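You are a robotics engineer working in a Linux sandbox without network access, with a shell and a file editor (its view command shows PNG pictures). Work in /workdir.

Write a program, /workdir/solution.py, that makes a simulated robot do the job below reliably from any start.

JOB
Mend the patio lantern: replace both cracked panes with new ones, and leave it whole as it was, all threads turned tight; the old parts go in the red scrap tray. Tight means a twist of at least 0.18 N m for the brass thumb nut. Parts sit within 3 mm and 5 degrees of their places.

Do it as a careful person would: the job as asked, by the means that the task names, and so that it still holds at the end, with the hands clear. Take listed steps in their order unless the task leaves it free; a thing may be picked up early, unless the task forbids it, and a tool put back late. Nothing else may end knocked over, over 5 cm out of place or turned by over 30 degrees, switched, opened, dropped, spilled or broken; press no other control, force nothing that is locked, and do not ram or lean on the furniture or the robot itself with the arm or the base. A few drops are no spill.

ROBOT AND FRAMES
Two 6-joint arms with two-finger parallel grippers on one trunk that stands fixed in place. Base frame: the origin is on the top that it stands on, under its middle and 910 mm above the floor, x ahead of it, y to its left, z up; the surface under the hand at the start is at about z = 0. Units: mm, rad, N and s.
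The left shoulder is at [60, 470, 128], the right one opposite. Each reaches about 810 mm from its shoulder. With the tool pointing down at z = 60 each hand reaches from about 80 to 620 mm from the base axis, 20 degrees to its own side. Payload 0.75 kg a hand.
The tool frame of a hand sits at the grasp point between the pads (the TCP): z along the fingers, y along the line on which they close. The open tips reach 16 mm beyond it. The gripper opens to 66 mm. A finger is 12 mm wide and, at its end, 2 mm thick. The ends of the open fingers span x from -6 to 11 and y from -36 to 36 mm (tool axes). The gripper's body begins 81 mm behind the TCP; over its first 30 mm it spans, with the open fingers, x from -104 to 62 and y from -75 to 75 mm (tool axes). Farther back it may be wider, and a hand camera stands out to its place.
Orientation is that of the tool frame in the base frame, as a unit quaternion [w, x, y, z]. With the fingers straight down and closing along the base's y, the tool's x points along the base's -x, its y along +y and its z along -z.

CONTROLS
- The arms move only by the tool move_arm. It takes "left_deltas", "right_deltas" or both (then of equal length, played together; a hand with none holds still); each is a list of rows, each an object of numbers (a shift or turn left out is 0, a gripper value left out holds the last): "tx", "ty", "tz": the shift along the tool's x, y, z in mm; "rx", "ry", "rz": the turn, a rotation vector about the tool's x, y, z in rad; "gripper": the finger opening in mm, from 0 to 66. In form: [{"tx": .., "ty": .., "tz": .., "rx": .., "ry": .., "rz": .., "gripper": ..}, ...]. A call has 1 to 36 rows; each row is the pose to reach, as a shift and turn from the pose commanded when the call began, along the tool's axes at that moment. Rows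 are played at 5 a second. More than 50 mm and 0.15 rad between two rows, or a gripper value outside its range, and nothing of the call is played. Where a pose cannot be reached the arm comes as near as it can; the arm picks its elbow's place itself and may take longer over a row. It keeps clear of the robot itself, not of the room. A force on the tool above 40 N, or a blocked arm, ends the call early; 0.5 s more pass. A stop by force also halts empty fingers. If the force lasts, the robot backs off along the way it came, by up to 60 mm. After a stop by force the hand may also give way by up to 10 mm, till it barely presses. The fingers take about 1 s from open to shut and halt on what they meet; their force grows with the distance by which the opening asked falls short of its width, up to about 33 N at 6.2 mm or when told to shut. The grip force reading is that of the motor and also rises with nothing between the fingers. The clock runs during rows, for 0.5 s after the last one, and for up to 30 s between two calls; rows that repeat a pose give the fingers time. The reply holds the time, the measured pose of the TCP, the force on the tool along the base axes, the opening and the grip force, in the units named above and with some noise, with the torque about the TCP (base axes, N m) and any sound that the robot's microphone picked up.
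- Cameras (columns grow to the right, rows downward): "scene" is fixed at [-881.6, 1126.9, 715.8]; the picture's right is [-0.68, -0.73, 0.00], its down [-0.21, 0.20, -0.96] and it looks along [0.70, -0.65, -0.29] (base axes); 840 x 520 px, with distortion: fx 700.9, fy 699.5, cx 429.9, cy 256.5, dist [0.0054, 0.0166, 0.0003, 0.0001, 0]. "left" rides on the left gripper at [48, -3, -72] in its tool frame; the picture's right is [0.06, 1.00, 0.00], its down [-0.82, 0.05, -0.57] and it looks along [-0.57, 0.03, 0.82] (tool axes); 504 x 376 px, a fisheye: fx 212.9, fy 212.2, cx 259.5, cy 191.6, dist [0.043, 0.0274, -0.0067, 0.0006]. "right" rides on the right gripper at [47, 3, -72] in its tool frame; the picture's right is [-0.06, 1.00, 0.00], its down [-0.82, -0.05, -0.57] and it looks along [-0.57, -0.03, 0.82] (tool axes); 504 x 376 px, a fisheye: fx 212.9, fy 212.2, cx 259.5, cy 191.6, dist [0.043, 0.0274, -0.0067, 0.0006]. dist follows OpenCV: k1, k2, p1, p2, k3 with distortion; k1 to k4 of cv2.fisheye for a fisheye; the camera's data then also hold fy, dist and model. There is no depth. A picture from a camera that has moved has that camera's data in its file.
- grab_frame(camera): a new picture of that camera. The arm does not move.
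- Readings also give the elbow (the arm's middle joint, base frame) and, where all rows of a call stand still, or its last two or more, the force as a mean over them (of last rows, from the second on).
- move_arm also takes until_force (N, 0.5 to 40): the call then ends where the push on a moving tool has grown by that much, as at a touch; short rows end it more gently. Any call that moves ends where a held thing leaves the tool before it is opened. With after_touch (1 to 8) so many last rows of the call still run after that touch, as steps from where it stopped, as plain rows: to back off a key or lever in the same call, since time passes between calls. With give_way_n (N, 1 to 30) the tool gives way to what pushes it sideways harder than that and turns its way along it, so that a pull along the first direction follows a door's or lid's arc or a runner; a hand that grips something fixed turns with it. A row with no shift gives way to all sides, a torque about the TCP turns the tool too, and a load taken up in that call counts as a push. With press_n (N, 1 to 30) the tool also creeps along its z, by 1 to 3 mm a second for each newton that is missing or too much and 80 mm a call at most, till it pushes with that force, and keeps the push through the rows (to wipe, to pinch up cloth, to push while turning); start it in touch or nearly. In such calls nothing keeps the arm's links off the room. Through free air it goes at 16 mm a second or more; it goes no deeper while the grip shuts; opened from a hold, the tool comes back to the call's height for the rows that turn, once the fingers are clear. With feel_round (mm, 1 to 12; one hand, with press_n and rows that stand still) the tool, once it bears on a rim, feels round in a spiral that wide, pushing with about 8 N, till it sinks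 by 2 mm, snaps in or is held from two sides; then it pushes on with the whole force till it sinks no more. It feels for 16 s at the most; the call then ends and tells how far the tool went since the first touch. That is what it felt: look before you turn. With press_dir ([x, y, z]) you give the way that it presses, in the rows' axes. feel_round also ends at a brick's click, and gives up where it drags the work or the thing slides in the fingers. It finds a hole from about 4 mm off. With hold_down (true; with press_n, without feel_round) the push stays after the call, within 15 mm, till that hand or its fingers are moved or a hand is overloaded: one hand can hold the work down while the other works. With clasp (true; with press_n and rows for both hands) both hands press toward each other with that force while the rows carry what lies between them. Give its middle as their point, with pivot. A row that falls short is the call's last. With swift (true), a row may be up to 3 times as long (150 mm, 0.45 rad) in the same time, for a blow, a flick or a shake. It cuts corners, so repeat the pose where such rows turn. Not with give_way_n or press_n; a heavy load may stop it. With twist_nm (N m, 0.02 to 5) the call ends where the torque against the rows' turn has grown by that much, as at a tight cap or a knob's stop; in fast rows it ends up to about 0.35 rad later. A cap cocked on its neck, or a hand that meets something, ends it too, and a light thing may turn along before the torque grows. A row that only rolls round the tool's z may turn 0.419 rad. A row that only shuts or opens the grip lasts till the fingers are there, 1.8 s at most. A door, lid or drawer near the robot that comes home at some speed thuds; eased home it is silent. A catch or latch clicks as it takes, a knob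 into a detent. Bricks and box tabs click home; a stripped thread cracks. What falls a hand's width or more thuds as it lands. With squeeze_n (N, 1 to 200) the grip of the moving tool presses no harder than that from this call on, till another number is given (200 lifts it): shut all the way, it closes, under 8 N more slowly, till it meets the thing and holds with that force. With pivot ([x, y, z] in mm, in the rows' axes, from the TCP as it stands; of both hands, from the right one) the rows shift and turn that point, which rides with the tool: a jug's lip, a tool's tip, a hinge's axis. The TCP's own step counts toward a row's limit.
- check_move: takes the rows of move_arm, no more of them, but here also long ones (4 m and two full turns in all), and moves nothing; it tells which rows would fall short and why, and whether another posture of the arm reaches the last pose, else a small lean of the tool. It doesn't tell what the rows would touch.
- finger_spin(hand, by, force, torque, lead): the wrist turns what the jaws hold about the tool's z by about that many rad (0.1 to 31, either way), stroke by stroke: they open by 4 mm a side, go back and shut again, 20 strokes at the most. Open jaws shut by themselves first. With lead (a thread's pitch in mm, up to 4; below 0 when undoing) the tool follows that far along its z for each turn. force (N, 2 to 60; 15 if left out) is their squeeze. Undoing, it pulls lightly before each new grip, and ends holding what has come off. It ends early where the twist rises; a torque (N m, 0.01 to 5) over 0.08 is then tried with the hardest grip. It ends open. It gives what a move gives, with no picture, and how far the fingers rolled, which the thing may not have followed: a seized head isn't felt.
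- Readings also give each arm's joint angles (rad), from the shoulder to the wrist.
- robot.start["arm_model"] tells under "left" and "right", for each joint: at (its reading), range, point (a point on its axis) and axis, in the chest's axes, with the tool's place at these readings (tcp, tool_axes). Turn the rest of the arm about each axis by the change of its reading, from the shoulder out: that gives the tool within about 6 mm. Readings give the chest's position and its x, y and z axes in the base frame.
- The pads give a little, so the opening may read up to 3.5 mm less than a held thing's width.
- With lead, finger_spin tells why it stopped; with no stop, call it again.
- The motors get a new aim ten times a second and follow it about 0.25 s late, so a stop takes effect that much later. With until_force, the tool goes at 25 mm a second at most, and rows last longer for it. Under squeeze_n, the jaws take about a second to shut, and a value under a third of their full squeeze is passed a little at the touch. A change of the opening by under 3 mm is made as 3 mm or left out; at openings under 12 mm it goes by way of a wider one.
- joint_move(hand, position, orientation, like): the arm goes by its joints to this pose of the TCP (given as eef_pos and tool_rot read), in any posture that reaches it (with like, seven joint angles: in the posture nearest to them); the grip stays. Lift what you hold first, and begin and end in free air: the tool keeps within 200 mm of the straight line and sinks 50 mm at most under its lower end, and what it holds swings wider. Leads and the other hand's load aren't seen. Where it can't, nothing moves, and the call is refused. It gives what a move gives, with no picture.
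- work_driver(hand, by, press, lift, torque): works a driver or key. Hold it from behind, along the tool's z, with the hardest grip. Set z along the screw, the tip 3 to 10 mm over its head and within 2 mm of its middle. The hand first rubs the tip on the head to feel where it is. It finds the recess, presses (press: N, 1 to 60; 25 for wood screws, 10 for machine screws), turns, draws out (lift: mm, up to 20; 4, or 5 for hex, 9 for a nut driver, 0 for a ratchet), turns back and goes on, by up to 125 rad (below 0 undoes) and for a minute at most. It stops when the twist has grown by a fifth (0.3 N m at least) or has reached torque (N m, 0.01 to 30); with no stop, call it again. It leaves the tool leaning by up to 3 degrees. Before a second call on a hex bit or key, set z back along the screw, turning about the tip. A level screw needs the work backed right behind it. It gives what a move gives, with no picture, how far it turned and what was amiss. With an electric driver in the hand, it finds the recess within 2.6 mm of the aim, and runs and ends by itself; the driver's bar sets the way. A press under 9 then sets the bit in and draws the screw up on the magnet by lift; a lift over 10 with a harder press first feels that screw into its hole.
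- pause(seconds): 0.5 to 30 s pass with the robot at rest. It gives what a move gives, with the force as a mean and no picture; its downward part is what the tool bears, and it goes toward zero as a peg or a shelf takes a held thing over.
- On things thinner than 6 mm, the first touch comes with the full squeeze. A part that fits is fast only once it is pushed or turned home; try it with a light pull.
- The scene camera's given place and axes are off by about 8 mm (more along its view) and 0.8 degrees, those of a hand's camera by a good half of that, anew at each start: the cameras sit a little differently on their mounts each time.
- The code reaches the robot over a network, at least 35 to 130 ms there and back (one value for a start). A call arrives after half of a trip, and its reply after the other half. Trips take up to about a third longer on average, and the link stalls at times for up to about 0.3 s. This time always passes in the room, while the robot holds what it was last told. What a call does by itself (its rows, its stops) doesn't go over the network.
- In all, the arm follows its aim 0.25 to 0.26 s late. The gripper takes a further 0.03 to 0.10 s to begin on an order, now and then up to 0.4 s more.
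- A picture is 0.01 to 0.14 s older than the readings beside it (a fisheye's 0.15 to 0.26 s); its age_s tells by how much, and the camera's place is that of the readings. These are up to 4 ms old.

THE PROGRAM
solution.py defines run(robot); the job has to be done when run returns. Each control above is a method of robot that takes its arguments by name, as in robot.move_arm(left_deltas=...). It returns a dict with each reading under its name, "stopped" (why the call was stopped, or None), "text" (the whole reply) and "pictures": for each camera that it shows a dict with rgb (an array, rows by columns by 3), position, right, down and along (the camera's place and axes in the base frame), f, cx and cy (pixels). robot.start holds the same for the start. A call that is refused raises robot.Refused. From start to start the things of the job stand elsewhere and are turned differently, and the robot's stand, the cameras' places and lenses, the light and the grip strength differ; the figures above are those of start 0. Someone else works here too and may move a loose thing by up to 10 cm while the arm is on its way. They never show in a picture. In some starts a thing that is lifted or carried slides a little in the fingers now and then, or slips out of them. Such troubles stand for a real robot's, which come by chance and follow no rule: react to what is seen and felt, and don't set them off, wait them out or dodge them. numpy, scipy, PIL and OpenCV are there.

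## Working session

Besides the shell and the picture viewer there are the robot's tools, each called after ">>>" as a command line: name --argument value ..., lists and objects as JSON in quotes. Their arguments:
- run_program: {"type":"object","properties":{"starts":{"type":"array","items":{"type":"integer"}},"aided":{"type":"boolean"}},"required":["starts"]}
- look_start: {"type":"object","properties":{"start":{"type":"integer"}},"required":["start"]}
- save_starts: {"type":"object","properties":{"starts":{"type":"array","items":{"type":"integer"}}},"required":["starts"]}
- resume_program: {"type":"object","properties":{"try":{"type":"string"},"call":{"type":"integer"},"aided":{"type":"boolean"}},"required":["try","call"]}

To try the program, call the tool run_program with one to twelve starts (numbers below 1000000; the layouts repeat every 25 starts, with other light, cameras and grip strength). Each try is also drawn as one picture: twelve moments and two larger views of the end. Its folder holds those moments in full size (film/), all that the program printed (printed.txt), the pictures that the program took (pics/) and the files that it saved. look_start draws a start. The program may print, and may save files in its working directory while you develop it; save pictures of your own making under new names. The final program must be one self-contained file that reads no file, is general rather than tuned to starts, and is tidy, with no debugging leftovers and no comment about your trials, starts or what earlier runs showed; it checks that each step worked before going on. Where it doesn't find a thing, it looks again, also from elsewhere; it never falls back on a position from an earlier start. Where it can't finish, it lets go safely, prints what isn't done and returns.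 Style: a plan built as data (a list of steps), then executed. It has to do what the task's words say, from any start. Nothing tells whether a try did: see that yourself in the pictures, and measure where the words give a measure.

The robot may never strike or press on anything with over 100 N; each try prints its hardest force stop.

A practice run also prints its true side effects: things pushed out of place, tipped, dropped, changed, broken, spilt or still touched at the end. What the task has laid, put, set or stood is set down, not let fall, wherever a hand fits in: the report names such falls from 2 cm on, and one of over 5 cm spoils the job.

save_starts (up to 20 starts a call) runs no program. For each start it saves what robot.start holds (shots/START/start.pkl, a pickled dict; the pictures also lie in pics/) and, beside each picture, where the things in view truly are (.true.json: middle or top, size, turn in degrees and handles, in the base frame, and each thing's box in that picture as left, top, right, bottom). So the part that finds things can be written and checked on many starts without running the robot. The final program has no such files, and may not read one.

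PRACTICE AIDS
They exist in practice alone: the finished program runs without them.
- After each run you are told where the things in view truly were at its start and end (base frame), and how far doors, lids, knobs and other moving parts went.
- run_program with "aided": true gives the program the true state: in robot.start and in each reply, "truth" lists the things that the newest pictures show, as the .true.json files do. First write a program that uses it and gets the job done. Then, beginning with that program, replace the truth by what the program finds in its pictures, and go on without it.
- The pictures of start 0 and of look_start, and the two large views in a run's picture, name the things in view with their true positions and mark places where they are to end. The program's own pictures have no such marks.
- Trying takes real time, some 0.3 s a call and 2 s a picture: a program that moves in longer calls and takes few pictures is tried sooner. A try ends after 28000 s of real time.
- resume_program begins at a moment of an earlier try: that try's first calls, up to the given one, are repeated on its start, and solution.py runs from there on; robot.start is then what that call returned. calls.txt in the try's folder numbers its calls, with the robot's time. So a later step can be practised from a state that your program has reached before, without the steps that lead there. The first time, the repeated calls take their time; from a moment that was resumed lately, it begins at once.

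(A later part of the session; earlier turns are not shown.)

```bash
cd /workdir; for d in runs/033_start*; do echo $d $(awk '/=== STEP 1[57]/{print last} /resisting_twist/{prev=cur; cur=$4; last=prev"/"cur}' $d/out.txt); done; echo; awk '/=== STEP 13/,/=== STEP 15/' runs/033_start46/out.txt | cut -c1-230; echo; awk '/=== STEP 13/,/=== STEP 15/' runs/033_start47/out.txt | cut -c1-230
```

```text
runs/033_start31 0.35/0.29 0.41/0.40
runs/033_start35 0.28/0.34 0.29/0.31
runs/033_start42 0.35/0.33 0.30/0.31
runs/033_start44 0.34/0.36 0.29/0.34
runs/033_start45 0.31/0.38 0.32/0.34
runs/033_start46 0.26/0.38 0.33/0.37
runs/033_start47 0.28/0.37 0.40/0.37
runs/033_start48 0.37/0.38 0.29/0.37
runs/033_start49 0.33/0.35 0.33/0.33

=== STEP 13 call 740 t 1396: put back the first nut
[745 t1408] recognise left first nut (299.7,589.8,2.2 yaw 60.0 tilt 0.0) q 1.00 n 39 <brass thumb nut [299.0, 590.0, 9.0] 148.0 0> <brass thumb nut [378.0, 588.0, 9.0] 127.0 0> 
[746 t1412] approach left first nut at (299.7,589.8,19.5 yaw 15.0 tilt 0.0) err [-0.62 -0.18 -0.26  0.11 -0.04  0.2 ] q [ 0.46 -0.02  2.36 -0.01  0.8   0.14] 
[747 t1413] seize left first nut F [ 0.8  0.8 -0.6] o 24.9 
[754 t1432] recognise left lantern (271.7,73.1,1.4 yaw -24.7 tilt 0.3) q 1.00 n 84 <patio lantern [272.0, 72.0, 85.0] 155.0 0> 
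[756 t1433] measure_load True first nut in hand [ -0.27   0.02  18.75   0.32  -0.05 -45.34] 
[767 t1444] descend True z 167.8 miss [0.22 0.09 0.33] bear 0.4 F [ 4.  -3.4  2.4] o 24.6 
[771 t1448] descend False z 160.3 miss [0.22 0.59 3.83] bear 5.9 F [ 3.7 -4.4  8.1] o 24.6 
=== STEP 14 call 774 t 1454: tighten the first nut
[777 t1457] recognise left lantern (272.0,72.1,1.4 yaw -24.6 tilt 0.2) q 0.97 n 154 <patio lantern [272.0, 72.0, 85.0] 155.0 0> 
[780 t1462] approach left lantern at (342.0,98.4,182.6 yaw 100.3 tilt 0.0) err [ 0.56 -0.17  0.96 -0.06 -0.05  0.1 ] q [-0.92  0.39  1.19 -0.    1.57 -2.74] 
[782 t1468] resisting_twist 0.04 q5 2.74 
[786 t1477] resisting_twist 0.05 q5 2.73 
[790 t1487] resisting_twist 0.05 q5 2.74 
[799 t1503] resisting_twist 0.05 q5 2.73 
[804 t1514] resisting_twist 0.05 q5 2.73 
[810 t1527] resisting_twist 0.04 q5 2.73 
!!! [813] tighten the first nut: the fingers have missed the first nut
[818 t1541] recognise left lantern (276.8,85.0,1.5 yaw -21.8 tilt 0.1) q 0.95 n 166 <patio lantern [276.0, 85.0, 85.0] 158.0 0> 
[821 t1544] recognise left lantern (276.5,85.5,1.6 yaw -21.8 tilt 0.1) q 0.96 n 152 <patio lantern [276.0, 85.0, 85.0] 158.0 0> 
[827 t1553] approach left lantern at (345.0,114.4,177.8 yaw 101.7 tilt 0.0) err [-0.07  0.19 -1.12  0.09  0.11 -0.01] q [-0.9   0.34  1.27 -0.    1.53 -2.74] 
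[829 t1558] resisting_twist 0.07 q5 2.74 
   # 835 move_arm ['stopped in row 15 (left hand): the torque grew by the amount asked; the commanded pose is now the measured one']
[840 t1579] resisting_twist 0.24 q5 -2.68 
[841 t1580] resisting_twist 0.24 q5 -2.64 
[842 t1581] resisting_twist 0.22 q5 -2.60 
[843 t1582] resisting_twist 0.20 q5 -2.56 
[844 t1583] resisting_twist 0.12 q5 -2.47 
[845 t1584] resisting_twist -0.04 q5 -2.38 
[846 t1585] resisting_twist 0.07 q5 -2.31 
[847 t1586] resisting_twist 0.26 q5 -2.24 
[848 t1587] resisting_twist 0.32 q5 -2.20 
[849 t1588] resisting_twist 0.26 q5 -2.16 
[850 t1589] resisting_twist 0.38 q5 -2.12 
=== STEP 15 call 852 t 1593: put back the second nut

=== STEP 13 call 924 t 1544: put back the first nut
[928 t1554] recognise right first nut (298.7,-590.0,3.0 yaw -0.0 tilt 0.0) q 0.91 n 35 <brass thumb nut [378.0, -583.0, 9.0] -114.0 0> <brass thumb nut [308.0, -585.0, 9.0] -113.0 0> 
[935 t1567] approach right first nut at (298.7,-590.0,19.5 yaw -0.0 tilt 0.0) err [ 1.95 -0.8  -0.39 -0.19  0.2   0.48] q [-0.44 -0.02  2.38 -0.04  0.74 -0.56] 
[936 t1568] seize right first nut F [-1.4 -2.6  5.8] o 23.2 
[943 t1588] recognise right lantern (240.7,-106.4,2.3 yaw 53.8 tilt 0.3) q 0.98 n 183 <patio lantern [241.0, -106.0, 85.0] 55.0 0> 
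[945 t1590] measure_load True first nut in hand [-1.98 -0.3  18.65  0.29  2.77 -0.19] 
[958 t1604] descend False z 169.1 miss [0.35 0.28 1.36] bear 5.1 F [1.2 5.7 7.4] o 23.2 
[959 t1609] jiggle 22 -> [229.74 -34.26 170.52] bear 1.8 
[964 t1614] descend False z 169.1 miss [ 2.01 -1.93  1.53] bear 5.7 F [0.5 3.2 7. ] o 23.2 
[968 t1619] recognise right lantern (240.4,-106.5,2.1 yaw 53.7 tilt 0.3) q 0.98 n 156 <patio lantern [241.0, -106.0, 85.0] 55.0 0> 
[970 t1620] measure_load True first nut in hand [-1.79 -0.33 18.58  0.47  3.99 -0.19] 
[982 t1634] descend False z 168.9 miss [0.15 0.34 1.63] bear 5.3 F [2.4 5.9 7.8] o 23.2 
[983 t1639] jiggle 22 -> [230.99 -33.8  170.52] bear 1.1 
[988 t1644] descend False z 168.9 miss [ 2.41 -1.81  1.6 ] bear 6.0 F [1.4 3.7 7.6] o 23.2 
[992 t1650] recognise right lantern (240.6,-106.9,2.3 yaw 53.7 tilt 0.2) q 0.98 n 159 <patio lantern [241.0, -106.0, 85.0] 55.0 0> 
[994 t1651] measure_load True first nut in hand [-1.5  -0.25 18.38  0.31  4.63 -0.18] 
[1004 t1663] descend True z 169.0 miss [-0.6  -0.01 -0.14] bear -0.2 F [1.4 6.7 2.4] o 23.2 
[1013 t1672] descend False z 161.5 miss [-0.7  -0.32  2.39] bear 8.1 F [ 0.   6.8 10.5] o 23.2 
=== STEP 14 call 1016 t 1677: tighten the first nut
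[1019 t1680] recognise right lantern (241.5,-108.5,1.6 yaw 53.8 tilt 0.8) q 0.74 n 181 <patio lantern [241.0, -106.0, 85.0] 55.0 0> 
[1026 t1691] approach right lantern at (228.5,-33.4,182.3 yaw -139.4 tilt 0.0) err [0.78 2.09 0.67 0.11 0.08 0.03] q [ 1.23  0.38  1.21 -0.04  1.5  -2.74] 
[1028 t1696] resisting_twist 0.03 q5 2.73 
[1040 t1716] resisting_twist 0.05 q5 2.72 
[1052 t1737] resisting_twist 0.04 q5 2.74 
[1064 t1758] resisting_twist 0.04 q5 2.73 
[1076 t1778] resisting_twist 0.05 q5 2.74 
[1084 t1794] resisting_twist 0.00 q5 2.73 
[1089 t1804] resisting_twist 0.00 q5 2.73 
[1098 t1821] resisting_twist 0.07 q5 2.73 
[1104 t1833] resisting_twist 0.05 q5 2.73 
!!! [1115] tighten the first nut: the fingers have missed the first nut
[1120 t1858] recognise right lantern (231.1,-111.6,2.1 yaw 58.5 tilt 0.3) q 0.98 n 235 <patio lantern [232.0, -112.0, 85.0] 60.0 0> 
[1123 t1861] recognise right lantern (231.1,-112.4,2.2 yaw 58.2 tilt 0.4) q 0.99 n 226 <patio lantern [232.0, -112.0, 85.0] 60.0 0> 
[1130 t1872] approach right lantern at (213.0,-39.5,177.3 yaw -138.0 tilt 0.0) err [-0.38  2.28 -0.22  0.08 -0.05  0.24] q [ 1.26  0.34  1.29 -0.04  1.46 -2.74] 
[1132 t1878] resisting_twist 0.06 q5 2.73 
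   # 1144 move_arm ['stopped in row 10 (right hand): the torque grew by the amount asked; the commanded pose is now the measured one']
[1150 t1905] resisting_twist 0.28 q5 -2.68 
[1151 t1906] resisting_twist 0.37 q5 -2.65 
=== STEP 15 call 1153 t 1910: put back the second nut
```

```bash
cd /workdir && awk '/=== STEP 9/,/=== STEP 11/' runs/033_start47/out.txt | cut -c1-200
```

```text
=== STEP 9 call 349 t 765: fit the first new pane
[352 t769] recognise right block (221.0,-338.4,2.6 yaw 56.6 tilt 0.4) q 1.00 n 57 <pane block [225.0, -339.0, 17.0] 58.0 0> 
[354 t774] approach right block at (193.7,-334.0,109.4 yaw 56.6 tilt 0.0) err [-0.07  0.23 -0.82  0.01 -0.02  0.21] q [ 0.83 -0.49  2.45 -0.05  1.13 -0.28] 
[355 t775] seize right pane F [0.6 3.  3.6] o 1.8 
[360 t788] pane_ends -0.2 3.0 
[360 t788] measure_pane False 
[364 t794] descend True z 113.3 miss [-1.44 -0.05  0.28] bear 3.0 F [-0.2 -0.3  3. ] o 1.8 
[368 t798] descend False z 89.3 miss [-0.79 -0.8  17.35] bear 8.8 F [-0.9  0.   8.7] o 1.8 
[368 t798] touch_down 7.4 at (269.1,-690.9,7.3 yaw 149.9 tilt 0.1) 
[379 t813] seize right pane F [ 1.6 -1.2  0.4] o 1.8 
[383 t819] pane_ends -1.2 3.2 
[383 t819] measure_pane False 
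[387 t825] descend True z 113.4 miss [-0.88 -0.03 -1.59] bear 2.9 F [ 1.2 -1.1  3.1] o 1.8 
[395 t833] descend False z 89.4 miss [-0.34 -0.84 11.76] bear 10.2 F [-1.7  1.2 10. ] o 1.8 
[395 t833] touch_down 1.8 at (269.5,-691.1,1.8 yaw 149.8 tilt 0.1) 
[402 t842] seize right pane F [-1.8  0.8 -0.4] o 1.8 
[406 t848] pane_ends -3.0 2.5 
[406 t848] measure_pane False 
[410 t855] descend True z 113.6 miss [-1.38 -0.48 -0.95] bear 2.7 F [-0.3 -0.6  2.7] o 1.8 
[419 t864] descend False z 89.6 miss [-0.86 -1.03 10.85] bear 8.2 F [-1.3  0.4  8.1] o 1.8 
[419 t864] touch_down 0.8 at (269.3,-691.4,0.9 yaw 149.9 tilt 0.2) 
[425 t871] seize right pane F [ 0.1 -1.3  0.3] o 1.8 
[429 t878] pane_ends -2.8 2.8 
[429 t878] measure_pane False 
!!! [429] fit the first new pane: the pane doesn't sit square in the hand
[433 t884] descend True z 113.6 miss [-1.19 -0.16 -1.01] bear 1.9 F [-0.3 -0.5  1.9] o 1.8 
[440 t891] descend False z 89.6 miss [-1.34 -0.97 11.39] bear 5.4 F [0.3 0.  5.4] o 1.8 
[440 t891] touch_down 1.4 at (268.6,-691.1,1.4 yaw 149.8 tilt 0.1) 
[450 t904] seize right pane F [ 0.3 -0.2 -0.1] o 1.8 
[454 t911] pane_ends -2.8 2.5 
[454 t911] measure_pane False 
[458 t917] descend True z 113.6 miss [-1.66 -0.15 -1.11] bear 3.0 F [-0.1 -0.3  3. ] o 1.8 
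[466 t925] descend False z 89.6 miss [-1.14 -0.8  10.6 ] bear 7.1 F [-0.9  0.4  7. ] o 1.8 
[466 t925] touch_down 0.6 at (268.8,-690.9,0.6 yaw 149.8 tilt 0.0) 
[473 t934] seize right pane F [-0.3 -0.8 -0.3] o 1.8 
[477 t940] pane_ends -2.2 3.0 
[477 t940] measure_pane False 
[481 t947] descend True z 113.5 miss [-1.23 -0.64 -1.58] bear 1.8 F [-0.8 -0.3  1.8] o 1.8 
[490 t956] descend False z 89.5 miss [-1.   -0.98 10.43] bear 10.0 F [-1.1  0.1  9.9] o 1.8 
[490 t956] touch_down 0.4 at (269.0,-691.1,0.4 yaw 149.7 tilt 0.0) 
[502 t972] seize right pane F [ 1.  -1.4  0.8] o 1.8 
[506 t978] pane_ends -2.0 2.8 
[506 t978] measure_pane False 
[510 t984] descend True z 113.5 miss [-1.76 -0.92 -1.36] bear 2.5 F [ 1.  -0.7  2.7] o 1.8 
[518 t993] descend False z 89.5 miss [-1.45 -1.46 11.01] bear 10.1 F [ 0.1 -0.7 10.2] o 1.8 
[518 t993] touch_down 1.0 at (268.4,-691.8,1.0 yaw 149.5 tilt 0.2) 
[530 t1008] seize right pane F [-1.3 -0.7  1.1] o 1.8 
[534 t1015] pane_ends -2.5 2.5 
[534 t1015] measure_pane False 
!!! [534] fit the first new pane: the pane doesn't sit square in the hand
[538 t1021] descend True z 113.5 miss [-1.88 -0.94 -1.48] bear 2.3 F [-0.9 -0.3  2.2] o 1.8 
[546 t1029] descend False z 89.5 miss [-2.02 -0.84 10.96] bear 7.1 F [-0.4  0.1  7.1] o 1.8 
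[546 t1029] touch_down 1.0 at (267.8,-690.6,0.9 yaw 149.8 tilt 0.2) 
[557 t1044] seize right pane F [0.1 0.4 0.6] o 1.8 
[561 t1050] pane_ends -2.0 2.8 
[561 t1050] measure_pane False 
[565 t1056] descend True z 113.5 miss [-1.15 -0.83 -0.74] bear 1.9 F [0.7 1.3 1.8] o 1.8 
[572 t1063] descend False z 89.5 miss [-1.89 -1.03 11.33] bear 5.6 F [0.1 0.7 5.6] o 1.8 
[572 t1063] touch_down 1.3 at (268.2,-691.2,1.4 yaw 149.7 tilt 0.1) 
[584 t1079] seize right pane F [ 0.6 -0.8  0. ] o 1.8 
[588 t1085] pane_ends 1.0 1.2 
[588 t1085] measure_pane True 
[591 t1092] recognise right lantern (241.1,-107.6,3.0 yaw 53.8 tilt 0.3) q 0.89 n 108 <patio lantern [241.0, -106.0, 85.0] 55.0 0> 
[594 t1095] recognise right lantern (241.7,-106.5,1.3 yaw 54.0 tilt 0.4) q 0.93 n 119 <patio lantern [241.0, -106.0, 85.0] 55.0 0> 
[604 t1106] descend True z 140.6 miss [0.45 0.64 0.45] bear -0.8 F [2.1 4.3 1.7] o 1.8 
[607 t1109] descend True z 140.1 miss [ 0.29 -1.75  0.63] bear -3.0 F [3.3 6.2 0.7] o 1.8 
[612 t1114] descend True z 133.1 miss [ 0.74 -0.11  0.21] bear -0.5 F [3.5 5.2 2.6] o 1.8 
[616 t1118] descend True z 121.6 miss [-0.53 -0.57  0.1 ] bear 0.2 F [0.5 3.3 1.6] o 1.8 
[623 t1128] descend True z 37.6 miss [-1.09  0.63 -0.37] bear 1.8 F [0.  2.7 2.3] o 1.8 
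[631 t1136] descend False z 23.6 miss [-1.28  1.03  2.27] bear 8.1 F [-2.9 -1.5  7.5] o 1.8 
=== STEP 10 call 634 t 1142: fit the second new pane
[637 t1146] recognise right block (221.0,-339.9,2.5 yaw 56.6 tilt 0.5) q 0.99 n 99 <pane block [226.0, -339.0, 17.0] 58.0 0> 
[639 t1151] approach right block at (235.7,-362.9,109.6 yaw 56.6 tilt 0.0) err [ 0.76 -0.15  0.14 -0.02 -0.19  0.21] q [ 0.58 -0.43  2.41 -0.04  1.11 -0.53] 
[640 t1152] seize right pane F [2.7 0.4 2.2] o 1.8 
[644 t1162] pane_ends -1.2 1.8 
[644 t1162] measure_pane False 
[648 t1168] descend True z 113.3 miss [-1.63 -1.56 -3.48] bear 1.7 F [ 1.  -0.7  1.8] o 1.8 
[652 t1172] descend False z 89.3 miss [-1.46 -1.95 16.46] bear 6.8 F [-0.7  0.5  6.7] o 1.8 
[652 t1172] touch_down 6.5 at (268.3,-691.8,6.4 yaw 149.5 tilt 0.2) 
[664 t1188] seize right pane F [ 0.7  0.5 -0.4] o 1.8 
[668 t1194] pane_ends -3.5 1.5 
[668 t1194] measure_pane False 
[672 t1200] descend True z 113.6 miss [-1.58 -1.62 -2.1 ] bear 1.6 F [-0.6 -0.7  1.6] o 1.8 
[679 t1207] descend False z 89.6 miss [-1.57 -1.54 10.79] bear 5.4 F [-0.8  0.   5.3] o 1.8 
[679 t1207] touch_down 0.8 at (268.2,-691.5,0.8 yaw 149.7 tilt 0.1) 
[691 t1223] seize right pane F [0.1 0.6 1.9] o 1.8 
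[695 t1230] pane_ends -3.0 2.0 
[695 t1230] measure_pane False 
[699 t1236] descend True z 113.5 miss [-1.9  -1.38 -2.65] bear 1.5 F [ 0.3 -1.   1.6] o 1.8 
[706 t1243] descend False z 89.5 miss [-1.95 -0.95 11.87] bear 5.7 F [-1.7  0.4  5.6] o 1.8 
[706 t1243] touch_down 1.9 at (267.7,-690.5,1.8 yaw 149.6 tilt 0.3) 
[713 t1252] seize right pane F [ 0.9 -1.8  0.7] o 1.8 
[717 t1258] pane_ends -4.2 1.5 
[717 t1258] measure_pane False 
!!! [717] fit the second new pane: the pane doesn't sit square in the hand
[721 t1265] descend True z 113.7 miss [-2.26 -1.01 -1.93] bear 2.5 F [ 1.  -0.7  2.6] o 1.8 
[728 t1272] descend False z 89.7 miss [-1.8  -1.   12.12] bear 10.1 F [-1.  -0.3 10.1] o 1.8 
[728 t1272] touch_down 2.1 at (268.0,-690.3,2.1 yaw 149.7 tilt 0.4) 
[738 t1285] seize right pane F [ 1.5 -2.   1.7] o 1.8 
[742 t1291] pane_ends -5.0 -0.5 
[742 t1291] measure_pane False 
[746 t1297] descend True z 113.6 miss [-2.16 -1.33 -2.38] bear 1.6 F [-0.6  0.7  1.5] o 1.8 
[753 t1304] descend False z 89.6 miss [-1.91 -1.82 11.47] bear 5.6 F [-0.3 -0.8  5.6] o 1.8 
[753 t1304] touch_down 1.5 at (267.7,-691.7,1.4 yaw 149.4 tilt 0.3) 
[765 t1320] seize right pane F [-0.9  1.3 -1.1] o 1.8 
[769 t1326] pane_ends 1.2 1.8 
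[769 t1326] measure_pane True 
[773 t1338] recognise right lantern (239.8,-107.2,2.9 yaw 53.9 tilt 0.3) q 0.90 n 134 <patio lantern [241.0, -106.0, 85.0] 55.0 0> 
[776 t1341] recognise right lantern (240.5,-106.8,3.2 yaw 53.8 tilt 0.4) q 0.91 n 114 <patio lantern [241.0, -106.0, 85.0] 55.0 0> 
[786 t1351] descend True z 142.0 miss [0.26 0.45 0.48] bear -1.2 F [3.4 8.6 3.7] o 1.8 
[790 t1355] descend True z 141.5 miss [ 1.15 -2.08 -1.86] bear -1.1 F [2.9 7.1 2.9] o 1.8 
[794 t1359] descend True z 134.5 miss [ 1.85 -1.01 -0.42] bear -1.0 F [3.  6.8 2.8] o 1.8 
[798 t1364] descend True z 123.0 miss [ 1.09 -1.22 -0.26] bear -1.2 F [2.3 7.3 2.4] o 1.8 
[807 t1376] descend True z 39.0 miss [2.04 0.86 0.03] bear 0.9 F [2.1 5.5 2.5] o 1.8 
[817 t1386] descend False z 25.0 miss [2.56 1.35 3.22] bear 7.7 F [0.2 1.7 8.1] o 1.8 
=== STEP 11 call 820 t 1392: put back the frame
```

```bash
cd /workdir && cat dev/show.py; python3 dev/show.py 033_start46 left 774 815 | cut -c1-220
```

```text
exec(open('/workdir/dev/off.py').read())
run,side,a,b=sys.argv[1],sys.argv[2],int(sys.argv[3]),int(sys.argv[4]); base=int(sys.argv[5]) if len(sys.argv)>5 else 0
C=pickle.load(open(glob.glob(f'/workdir/runs/{run}/log.pkl')[0],'rb'))
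for i,(n,k,r) in enumerate(C):
    if a<=i+base<=b and side+'_eef_pos' in r:
        rows=k.get(side+'_deltas',[])
        l=rows[-1] if rows else {}
        print(i+base,n[:5],len(rows),' '.join(f'{a}={v:.1f}' for a,v in l.items() if abs(v)>0.05 or a=='gripper'),{a:v for a,v in k.items() if 'deltas' not in a and n=='move_arm'} or '','|',np.array(r[side+'_eef_pos']),'F',np.array(r[side+'_contact_force']),'Tz',r[side+'_torque'][2],'o',r[side+'_opening'],r[side+'_gripper_force'])
774 move_ 16 ty=0.3 tz=-40.0  | [339.3  99.  221.6] F [-0.6  0.5 -0.5] Tz 0.04 o 37.6 0.1
775 move_ 5 tx=0.4 ty=0.3 tz=6.1 gripper=36.0  | [340.8  98.7 215.9] F [-1.2  2.1 -1.8] Tz 0.02 o 37.6 0.0
776 pause 0   | [340.7  98.6 216.1] F [-0.1  2.5 -1.4] Tz -0.01 o 37.6 0.1
778 move_ 10 tx=-0.1 ty=-0.5 tz=34.1  | [341.   99.  183.1] F [ 2.2 -1.5  0.1] Tz 0.01 o 37.6 0.1
779 move_ 4 tx=0.2 ty=-0.1 tz=0.4  | [340.9  99.1 182. ] F [ 0.7 -0.9  0.1] Tz -0.01 o 37.6 0.0
780 move_ 4 tx=0.3 ty=-0.1  | [341.6  97.6 180.4] F [ 3.7 -3.9  1.6] Tz -0.01 o 37.6 0.0
781 move_ 2 gripper=0.0 {'squeeze_n': 200} | [341.5  97.3 180.4] F [ 2.2 -3.5  0.3] Tz 0.06 o 24.1 33.5
782 move_ 15 rz=5.5 {'twist_nm': 0.12} | [342.8  97.6 179.7] F [ 4.5 -4.8 -0.1] Tz 0.04 o 23.8 33.2
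783 move_ 2 gripper=34.0 {'squeeze_n': 200} | [342.6  97.8 179.7] F [ 0.9 -1.4 -0.1] Tz 0.01 o 33.9 0.0
784 move_ 15 rz=-5.5  | [341.1  98.2 180.4] F [-1.7  0.  -2. ] Tz -0.01 o 33.9 0.1
785 move_ 2 gripper=0.0 {'squeeze_n': 200} | [341.8  97.4 180.4] F [ 4.  -4.5  0.1] Tz 0.01 o 23.8 33.1
786 move_ 15 rz=5.5 {'twist_nm': 0.12} | [341.7  99.  179.7] F [-0.9  1.5 -4.1] Tz 0.05 o 23.6 33.1
787 move_ 2 gripper=34.0 {'squeeze_n': 200} | [341.5  98.7 179.9] F [ 0.2  1.2 -1.4] Tz 0.0 o 33.4 0.0
788 move_ 15 rz=-5.5  | [341.2  97.7 180.7] F [ 3.3 -4.4  2.2] Tz 0.03 o 33.4 0.1
789 move_ 2 gripper=0.0 {'squeeze_n': 200} | [341.6  98.  180.7] F [ 2.3 -3.   0.4] Tz -0.01 o 23.7 33.0
790 move_ 15 rz=5.5 {'twist_nm': 0.12} | [343.5  99.7 179.9] F [ 1.7 -0.3 -2.1] Tz 0.05 o 23.6 33.1
791 move_ 2 gripper=34.0 {'squeeze_n': 200} | [342.7  99.  180.1] F [ 0.5 -1.1  0.5] Tz 0.01 o 34.5 0.1
792 move_ 15 rz=-5.5  | [341.6  98.6 180.9] F [-0.1  0.7 -1.6] Tz -0.02 o 34.5 0.0
793 move_ 4 tx=-0.1 ty=0.1 tz=3.1  | [340.4  99.1 177.9] F [-1.7  2.1 -1.7] Tz -0.02 o 34.5 0.1
794 move_ 4 tx=0.4 ty=-0.2 tz=-1.0  | [340.5  98.8 179.1] F [-2.4  2.1 -2.3] Tz 0.0 o 34.5 0.0
795 move_ 4 tx=-0.2 ty=0.1  | [340.6  98.7 179.3] F [-1.8  2.8 -3.1] Tz -0.01 o 34.5 0.0
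796 move_ 4 tx=-0.2 ty=0.1  | [340.6  98.7 179.4] F [-1.   1.2 -1.2] Tz 0.0 o 34.5 0.1
797 move_ 4 tx=-0.1  | [341.6  97.8 179.4] F [ 1.9 -2.   0.1] Tz 0.05 o 34.5 0.1
798 move_ 2 gripper=0.0 {'squeeze_n': 200} | [342.5  98.4 179.3] F [ 4.7 -5.2 -0.5] Tz -0.03 o 23.6 33.0
799 move_ 15 rz=5.5 {'twist_nm': 0.12} | [344.5 101.  178.8] F [ 2.4  3.1 -3.2] Tz 0.05 o 23.6 33.6
800 move_ 2 gripper=34.0 {'squeeze_n': 200} | [341.4  99.1 178.9] F [-1.6  2.8 -1.9] Tz 0.01 o 33.4 0.0
801 move_ 15 rz=-5.5  | [341.1  98.6 179.4] F [ 0.3 -0.5 -0.7] Tz -0.01 o 33.4 0.0
802 move_ 4 tx=-0.1 tz=0.9  | [340.9  98.6 178.1] F [-2.8  3.3 -2.9] Tz 0.02 o 33.4 0.0
803 move_ 2 gripper=0.0 {'squeeze_n': 200} | [343.3  99.6 178.2] F [ 1.3 -0.8 -0.5] Tz 0.03 o 24.0 32.7
804 move_ 15 rz=5.5 {'twist_nm': 0.12} | [347.1 101.7 177.6] F [ 3.   2.1 -2. ] Tz 0.05 o 23.8 32.7
805 move_ 2 gripper=34.0 {'squeeze_n': 200} | [342.8 100.1 177.9] F [-1.7  2.2 -2.3] Tz 0.01 o 33.8 0.0
806 move_ 15 rz=-5.5  | [341.8  98.8 178.4] F [ 1.4 -1.9  0. ] Tz 0.0 o 33.8 0.0
807 move_ 4 tx=-0.1 tz=0.8  | [341.1  98.8 176. ] F [ 0.5 -0.3 -3.6] Tz -0.03 o 34.0 1.0
808 move_ 4 tx=0.2 ty=-0.1 tz=-0.6  | [341.5  98.5 177. ] F [ 3.4 -5.5  1.3] Tz -0.03 o 33.8 0.0
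809 move_ 2 gripper=0.0 {'squeeze_n': 200} | [344.9 101.1 177.3] F [ 0.5  2.1 -2.9] Tz -0.02 o 24.4 32.7
810 move_ 15 rz=5.5 {'twist_nm': 0.12} | [350.  104.4 176.8] F [ 6.2  2.2 -0.6] Tz 0.04 o 23.1 32.8
811 move_ 2 gripper=34.0 {'squeeze_n': 200} | [345.8 101.5 176.7] F [ 2.2  0.4 -0.7] Tz -0.04 o 34.4 1.5
812 move_ 15 rz=-5.5  | [341.8  97.8 177.2] F [ 3.8 -4.5  0.2] Tz -0.07 o 34.4 0.4
813 move_ 2 gripper=0.0 {'squeeze_n': 200} | [346.8 100.4 177.5] F [ 5.4 -1.3  0.5] Tz -0.05 o 16.6 32.9
814 move_ 2 gripper=30.6 {'squeeze_n': 200} | [342.6  98.4 177.6] F [ 0.4 -0.4 -0.2] Tz -0.02 o 30.4 0.0
815 move_ 16 tx=-0.2 ty=-1.0 tz=-45.3  | [341.8  98.9 222.7] F [ 2.1 -2.7  1. ] Tz -0.01 o 30.4 0.0
```

```bash
cd /workdir && python3 dev/show.py 033_start47 right 1016 1116 | cut -c1-220; grep misfit runs/033_start4[67]/out.txt | cut -c1-600
```

```text
1016 move_ 16 tx=0.7 ty=1.9 tz=-39.0  | [229.4 -22.  219.3] F [1.6 4.1 1.7] Tz 0.03 o 38.0 0.0
1017 move_ 5 tx=-2.6 ty=-0.5 tz=2.5 ry=0.1 gripper=36.0  | [228.9 -24.2 215. ] F [ 0.7  0.5 -0.1] Tz 0.0 o 35.2 0.0
1018 pause 0   | [228.6 -24.1 215. ] F [1.4 4.4 0.7] Tz 0.03 o 35.2 0.1
1020 move_ 10 tx=-2.8 ty=-1.6 tz=35.6  | [226.6 -23.7 181.2] F [ 0.7  1.9 -0.6] Tz 0.01 o 35.2 0.1
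1021 move_ 4 tx=0.1 ty=-1.0 tz=0.5  | [226.2 -21.5 180.4] F [ 0.  -2.4 -1.7] Tz 0.06 o 35.2 0.1
1022 move_ 4 tx=-0.4 ty=-0.4 tz=0.1  | [226.1 -21.1 180.5] F [ 0.1 -0.4 -0.6] Tz 0.04 o 35.2 0.1
1023 move_ 4 tx=-0.2 ty=0.1  | [225.7 -21.4 180.3] F [-0.2 -1.5 -1.2] Tz -0.02 o 35.2 0.1
1024 move_ 4 ty=-0.1 tz=-0.1  | [225.6 -21.2 180.3] F [0.4 1.5 0. ] Tz 0.0 o 35.2 0.0
1025 move_ 4 tz=-0.2  | [225.4 -22.6 178.1] F [ 0.4  2.9 -1.1] Tz -0.01 o 35.2 0.1
1026 move_ 4 tx=0.4 ty=-0.3 tz=-0.8  | [226.  -21.8 178.4] F [1.4 6.  1.6] Tz 0.01 o 35.2 0.1
1027 move_ 2 gripper=0.0 {'squeeze_n': 200} | [223.5 -20.8 177.8] F [-0.3  2.1  0.1] Tz -0.03 o 23.2 33.5
1028 move_ 15 rz=5.5 {'twist_nm': 0.12} | [220.5 -21.4 177.2] F [-1.8  2.3 -0.1] Tz 0.03 o 23.2 33.1
1029 move_ 2 gripper=34.0 {'squeeze_n': 200} | [222.6 -22.  177.5] F [0.2 1.  0.2] Tz 0.0 o 34.0 0.1
1030 move_ 15 rz=-5.5  | [225.2 -21.8 178.3] F [ 0.4  4.4 -0.1] Tz -0.07 o 34.4 0.8
1031 move_ 4 ty=0.3 tz=1.0  | [225.2 -21.6 178.6] F [0.6 3.5 0.6] Tz 0.0 o 34.2 1.1
1032 move_ 4 ty=0.1 tz=0.1  | [225.5 -21.  179.5] F [ 0.5  0.3 -0.5] Tz 0.02 o 34.0 0.1
1033 move_ 4 tx=-0.3 ty=0.2 tz=0.5  | [225.1 -21.3 179.5] F [0.  1.3 0.2] Tz 0.05 o 34.0 0.3
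1034 move_ 4 ty=0.1 tz=0.2  | [225.  -21.4 178.7] F [0.9 4.7 1.5] Tz -0.01 o 34.2 0.1
1035 move_ 4 tx=0.1 ty=0.1 tz=-0.1  | [224.9 -21.5 178.8] F [-1.3 -0.1 -0.8] Tz -0.05 o 34.2 0.1
1036 move_ 4 tx=0.1  | [224.9 -21.5 178.8] F [ 1.   3.  -0.6] Tz -0.02 o 34.2 0.1
1037 move_ 4 tx=0.1  | [224.9 -21.6 178.8] F [-0.8 -1.4 -2.9] Tz -0.02 o 34.2 0.2
1038 move_ 4 tx=0.1  | [224.8 -21.7 179. ] F [-0.2 -0.7 -2.3] Tz -0.01 o 34.2 0.5
1039 move_ 2 gripper=0.0 {'squeeze_n': 200} | [220.7 -19.2 179.1] F [-0.9  8.7  1.6] Tz -0.04 o 23.6 32.4
1040 move_ 15 rz=5.5 {'twist_nm': 0.12} | [220.5 -19.  178.7] F [-3.8  1.9 -0.4] Tz 0.05 o 23.2 33.4
1041 move_ 2 gripper=34.0 {'squeeze_n': 200} | [225.1 -20.9 178.8] F [-0.9  0.3 -0.6] Tz 0.02 o 34.2 0.1
1042 move_ 15 rz=-5.5  | [225.6 -20.9 179.2] F [1.2 5.1 0.3] Tz -0.04 o 34.4 0.9
1043 move_ 4 tx=-0.4 ty=0.1 tz=1.2  | [225.3 -20.7 178.5] F [0.7 5.6 1.9] Tz 0.0 o 34.2 0.2
1044 move_ 4 tx=-0.3 ty=0.1 tz=0.1  | [225.3 -20.8 178.5] F [ 0.6  4.2 -1. ] Tz -0.03 o 34.4 0.8
1045 move_ 4 tx=-0.2 tz=0.1  | [224.8 -21.4 178.5] F [0.3 5.  0.5] Tz -0.03 o 34.6 1.5
1046 move_ 4 tx=0.3 tz=0.1  | [224.6 -21.2 178.5] F [2.2 4.8 1. ] Tz -0.04 o 34.2 0.9
1047 move_ 4 tx=0.2 ty=0.2  | [224.4 -21.4 178.7] F [0.9 5.5 1.7] Tz -0.04 o 34.2 0.1
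1048 move_ 4 tx=0.2 ty=0.1 tz=0.1  | [224.4 -21.4 178.6] F [0.4 1.9 1.8] Tz -0.04 o 34.2 0.2
1049 move_ 4 tx=0.1  | [224.6 -21.3 178.6] F [0.1 2.1 1.6] Tz 0.02 o 34.2 0.3
1050 move_ 4   | [225.2 -21.  177.8] F [0.5 2.1 0.9] Tz 0.02 o 34.2 0.3
1051 move_ 2 gripper=0.0 {'squeeze_n': 200} | [220.6 -19.4 177.6] F [-1.3  7.2  1.4] Tz -0.03 o 24.0 33.0
1052 move_ 15 rz=5.5 {'twist_nm': 0.12} | [219.8 -18.2 177.2] F [-2.   7.1  0.2] Tz 0.04 o 23.2 33.3
1053 move_ 2 gripper=34.0 {'squeeze_n': 200} | [224.5 -20.4 177.3] F [ 1.4  3.6 -0.6] Tz 0.02 o 34.2 0.3
1054 move_ 15 rz=-5.5  | [224.8 -21.4 177.5] F [-0.1  2.4 -0.2] Tz 0.01 o 34.2 0.8
1055 move_ 4 tx=-0.1 tz=0.6  | [224.7 -21.5 177.6] F [-0.4  2.3 -1.3] Tz 0.01 o 34.2 0.8
1056 move_ 4 tx=0.1 ty=-0.1  | [224.7 -21.4 177.7] F [ 0.6 -0.3 -0.7] Tz -0.02 o 34.2 0.2
1057 move_ 4 tx=-0.1 tz=-0.1  | [225.  -21.1 177.3] F [0.3 3.6 0.8] Tz -0.05 o 34.2 0.5
1058 move_ 4 tx=-0.1 ty=-0.1 tz=-0.2  | [225.1 -21.1 176.3] F [0.3 2.9 0.6] Tz -0.03 o 34.2 0.4
1059 move_ 4 tx=-0.1 tz=-0.5  | [225.  -21.2 176.4] F [-0.4  1.9 -0.3] Tz -0.04 o 34.2 1.0
1060 move_ 4 tz=-0.2  | [224.9 -21.3 176.4] F [-0.2  2.  -0.9] Tz -0.02 o 34.2 0.9
1061 move_ 4 tx=0.1 tz=-0.1  | [224.8 -21.4 176.5] F [-0.4  2.3 -1.1] Tz 0.02 o 34.4 1.0
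1062 move_ 4 tx=0.1  | [224.8 -21.7 177.2] F [-1.9 -2.4 -3.5] Tz -0.01 o 34.4 0.5
1063 move_ 2 gripper=0.0 {'squeeze_n': 200} | [220.2 -19.  177.3] F [-3.   4.8  0.3] Tz 0.0 o 23.2 33.1
1064 move_ 15 rz=5.5 {'twist_nm': 0.12} | [220.3 -18.4 176.8] F [-2.1  7.2 -0.2] Tz 0.04 o 23.2 33.0
1065 move_ 2 gripper=34.0 {'squeeze_n': 200} | [225.2 -20.8 176.6] F [0.8 4.  1.2] Tz 0.03 o 34.2 0.4
1066 move_ 15 rz=-5.5  | [225.4 -21.3 176.7] F [ 0.1  4.6 -1.9] Tz -0.08 o 34.4 1.7
1067 move_ 4 tx=-0.2 tz=1.2  | [224.7 -21.4 177.1] F [-1.   1.  -2.2] Tz -0.03 o 34.4 0.8
1068 move_ 4 tx=0.1 tz=0.6  | [224.6 -21.3 177.1] F [1.4 5.5 1.3] Tz 0.0 o 34.4 0.2
1069 move_ 4 ty=0.1 tz=0.3  | [224.6 -21.3 177.1] F [1.3 3.6 0.4] Tz -0.07 o 34.2 0.9
1070 move_ 4 ty=0.1 tz=-0.2  | [224.5 -21.7 173.9] F [-1.5  0.1 -4.4] Tz -0.06 o 34.6 1.5
1071 move_ 4 tx=0.3 tz=-1.3  | [225.  -21.1 176.2] F [-0.3  2.  -0.7] Tz -0.02 o 34.2 0.1
1072 move_ 4 tx=-0.3 tz=0.3  | [225.2 -21.1 176.3] F [1.3 5.3 1.4] Tz -0.04 o 34.2 0.6
1073 move_ 4 tx=-0.2 ty=-0.1 tz=0.1  | [225.3 -21.1 176.2] F [ 0.   3.5 -1.3] Tz 0.0 o 34.2 0.8
1074 move_ 4 tx=-0.2 tz=0.1  | [225.2 -21.2 176.2] F [1.  3.1 0. ] Tz 0.0 o 34.2 0.3
1075 move_ 2 gripper=0.0 {'squeeze_n': 200} | [221.1 -18.6 176.1] F [ 0.9 12.   3.4] Tz -0.02 o 23.6 32.7
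1076 move_ 15 rz=5.5 {'twist_nm': 0.12} | [219.5 -17.4 175.6] F [-1.9  8.1 -0.1] Tz 0.05 o 23.2 32.9
1077 move_ 2 gripper=34.0 {'squeeze_n': 200} | [223.9 -21.9 175.9] F [-1.  -2.4 -2.8] Tz 0.02 o 34.2 0.3
1078 move_ 15 rz=-5.5  | [224.5 -21.5 176.2] F [-1.2  3.  -1.4] Tz -0.05 o 34.6 1.6
1079 move_ 4 tx=0.1 ty=0.1 tz=1.2  | [224.2 -21.5 176.5] F [-0.8  2.7 -0.3] Tz -0.01 o 34.4 1.2
1080 move_ 4 tx=0.2 ty=0.1 tz=0.6  | [224.3 -21.4 176.4] F [-1.2  4.5  1.7] Tz -0.02 o 34.2 1.4
1081 move_ 4 tx=0.1 ty=0.1 tz=0.3  | [224.4 -21.3 175.8] F [-0.6  2.1  0.2] Tz 0.0 o 34.2 0.1
1082 move_ 4 tz=-0.1  | [224.4 -21.  175.5] F [ 0.1  2.  -0.9] Tz -0.01 o 34.2 0.1
1083 move_ 2 gripper=0.0 {'squeeze_n': 200} | [219.5 -18.5 175.4] F [-2.2  4.3 -0.3] Tz -0.03 o 23.2 32.6
1084 move_ 15 rz=5.5 {'twist_nm': 0.12} | [218.7 -18.4 174.7] F [-1.4  9.8  1.3] Tz 0.0 o 23.2 33.5
1085 move_ 2 gripper=34.0 {'squeeze_n': 200} | [224.1 -20.3 174.8] F [-0.2  5.   0. ] Tz -0.01 o 34.2 0.3
1086 move_ 15 rz=-5.5  | [225.  -21.  174.3] F [-2.1 -0.4 -2.7] Tz 0.0 o 34.4 1.2
1087 move_ 4 tx=-0.3 tz=0.4  | [224.3 -20.8 175.1] F [-0.6  1.7 -1.7] Tz -0.01 o 34.4 0.8
1088 move_ 2 gripper=0.0 {'squeeze_n': 200} | [219.6 -18.5 175. ] F [-0.3  9.8  0.1] Tz -0.02 o 23.2 32.3
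1089 move_ 15 rz=5.5 {'twist_nm': 0.12} | [219.3 -18.2 174.6] F [-2.3 10.   0.2] Tz 0.0 o 23.2 32.7
1090 move_ 2 gripper=34.0 {'squeeze_n': 200} | [223.8 -20.1 174.4] F [-0.7  5.3  1.3] Tz 0.0 o 34.2 0.4
1091 move_ 15 rz=-5.5  | [223.8 -21.5 174.5] F [-0.6  1.2 -1. ] Tz -0.03 o 34.4 0.7
1092 move_ 4 tx=0.1 ty=0.1 tz=0.9  | [223.8 -21.3 174.6] F [-0.7  3.4 -0.7] Tz -0.02 o 34.2 0.6
1093 move_ 4 tx=0.1 tz=0.3  | [223.8 -21.4 174.6] F [0.  3.2 1.1] Tz -0.01 o 34.2 0.7
1094 move_ 4 tx=0.1 tz=0.2  | [223.9 -21.3 174.6] F [-1.7 -0.1 -1.7] Tz 0.01 o 34.2 0.3
1095 move_ 4 tx=-0.1 ty=0.1 tz=0.1  | [224.3 -20.8 174.6] F [0.8 2.5 0.5] Tz 0.02 o 34.2 0.4
1096 move_ 4 tx=-0.2 ty=0.1  | [224.5 -20.9 173.9] F [1.3 6.8 2.9] Tz -0.01 o 34.4 0.9
1097 move_ 2 gripper=0.0 {'squeeze_n': 200} | [220.4 -17.8 173.6] F [-0.1 11.8  3.4] Tz -0.06 o 23.2 33.5
1098 move_ 15 rz=5.5 {'twist_nm': 0.12} | [218.4 -17.6 173.3] F [-2.   8.9  0.1] Tz 0.07 o 23.2 33.2
1099 move_ 2 gripper=34.0 {'squeeze_n': 200} | [222.7 -21.3 173.2] F [-1.9 -0.2 -2. ] Tz 0.03 o 34.2 1.0
1100 move_ 15 rz=-5.5  | [223.6 -20.8 173.4] F [1.2 8.  0.8] Tz -0.08 o 34.6 1.3
1101 move_ 4 tx=0.1 ty=0.3 tz=-0.6  | [223.5 -20.8 173.4] F [ 0.6  7.  -1.1] Tz -0.11 o 34.6 1.9
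1102 move_ 4 tx=0.2 ty=0.4 tz=-0.3  | [223.4 -20.9 173.8] F [-1.7  3.3 -3.3] Tz -0.03 o 34.8 1.3
1103 move_ 2 gripper=0.0 {'squeeze_n': 200} | [218.1 -18.8 173.9] F [-3.6  3.2 -0.3] Tz -0.04 o 23.4 33.1
1104 move_ 15 rz=5.5 {'twist_nm': 0.12} | [219.2 -18.4 173.4] F [-1.4  8.7  0.4] Tz 0.05 o 23.2 32.9
1105 move_ 2 gripper=34.0 {'squeeze_n': 200} | [224.2 -20.3 173.4] F [-0.7  4.9  1. ] Tz 0.01 o 34.2 0.4
1106 move_ 15 rz=-5.5  | [222.8 -19.7 173.6] F [-0.9  8.  -4. ] Tz -0.14 o 35.2 2.9
1107 move_ 4 tx=-0.1 ty=0.4 tz=-0.1  | [222.3 -19.6 173.9] F [-1.7  7.2 -4.4] Tz -0.11 o 35.2 3.9
1108 move_ 4 tx=-0.2 ty=0.2 tz=0.1  | [222.1 -19.6 173.7] F [-2.5  7.9 -3.7] Tz -0.13 o 35.2 3.7
1109 move_ 4 tx=-0.1 ty=0.1  | [222.  -19.5 173.6] F [-1.9  8.7 -2.7] Tz -0.1 o 35.2 3.7
1110 move_ 4 ty=0.2 tz=-0.1  | [221.9 -19.5 173.6] F [-2.4  9.  -1.6] Tz -0.07 o 35.2 4.2
1111 move_ 4 ty=0.1  | [221.9 -19.5 173.6] F [-0.6  7.7 -3.6] Tz -0.08 o 35.2 3.5
1112 move_ 4 ty=0.1  | [221.8 -19.5 173.6] F [-2.1  5.9 -3.5] Tz -0.08 o 35.2 3.2
1113 move_ 4   | [221.8 -19.6 173.6] F [-1.1 11.   3.1] Tz -0.06 o 35.2 3.6
1114 move_ 4 tx=0.1  | [221.9 -19.7 173.8] F [-1.6  9.7 -3.1] Tz -0.07 o 35.2 3.3
1115 move_ 2 gripper=0.0 {'squeeze_n': 200} | [220.1 -17.5 173.8] F [-1.6 10.2  0.8] Tz -0.12 o 16.4 32.5
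1116 move_ 2 gripper=30.4 {'squeeze_n': 200} | [226.  -21.7 173.9] F [-1.5  2.6 -1.2] Tz -0.02 o 30.4 1.4
runs/033_start46/out.txt:misfit [1.77 0.86 1.08 5.54 5.17 1.15 0.79 0.64 1.03 0.57 1.29 3.42 0.82 0.87 0.53 0.96 0.7  0.6  0.81] [array([ 0.  , -0.22,  0.09,  0.2 , -0.21,  3.95]), array([-0.6 ,  0.28, -0.42,  1.48,  0.72,  2.19])] {'lantern': '(226.4,47.2,0.0 yaw 7.5 tilt 0.0)', 'block': '(265.7,271.2,0.0 yaw 72.6 tilt 0.0)', 'tray': '(296.2,-202.8,0.0 yaw 122.0 tilt 0.0)'}
runs/033_start47/out.txt:misfit [2.41 1.58 1.7  3.7  1.7  1.9  1.93 2.26 1.72 1.93 1.66 2.02 4.16 1.5  3.72 3.9  1.84 1.8 ] [array([ 0.04, -0.03, -0.3 , -2.02, -1.02,  3.75]), array([-2.13, -0.03, -0.65,  2.59,  3.57,  5.2 ])] {'lantern': '(219.9,-55.8,0.0 yaw 91.1 tilt 0.0)', 'block': '(218.6,-340.7,0.0 yaw 56.4 tilt 0.0)', 'tray': '(222.9,201.2,0.0 yaw 56.3 tilt 0.0)'}
```

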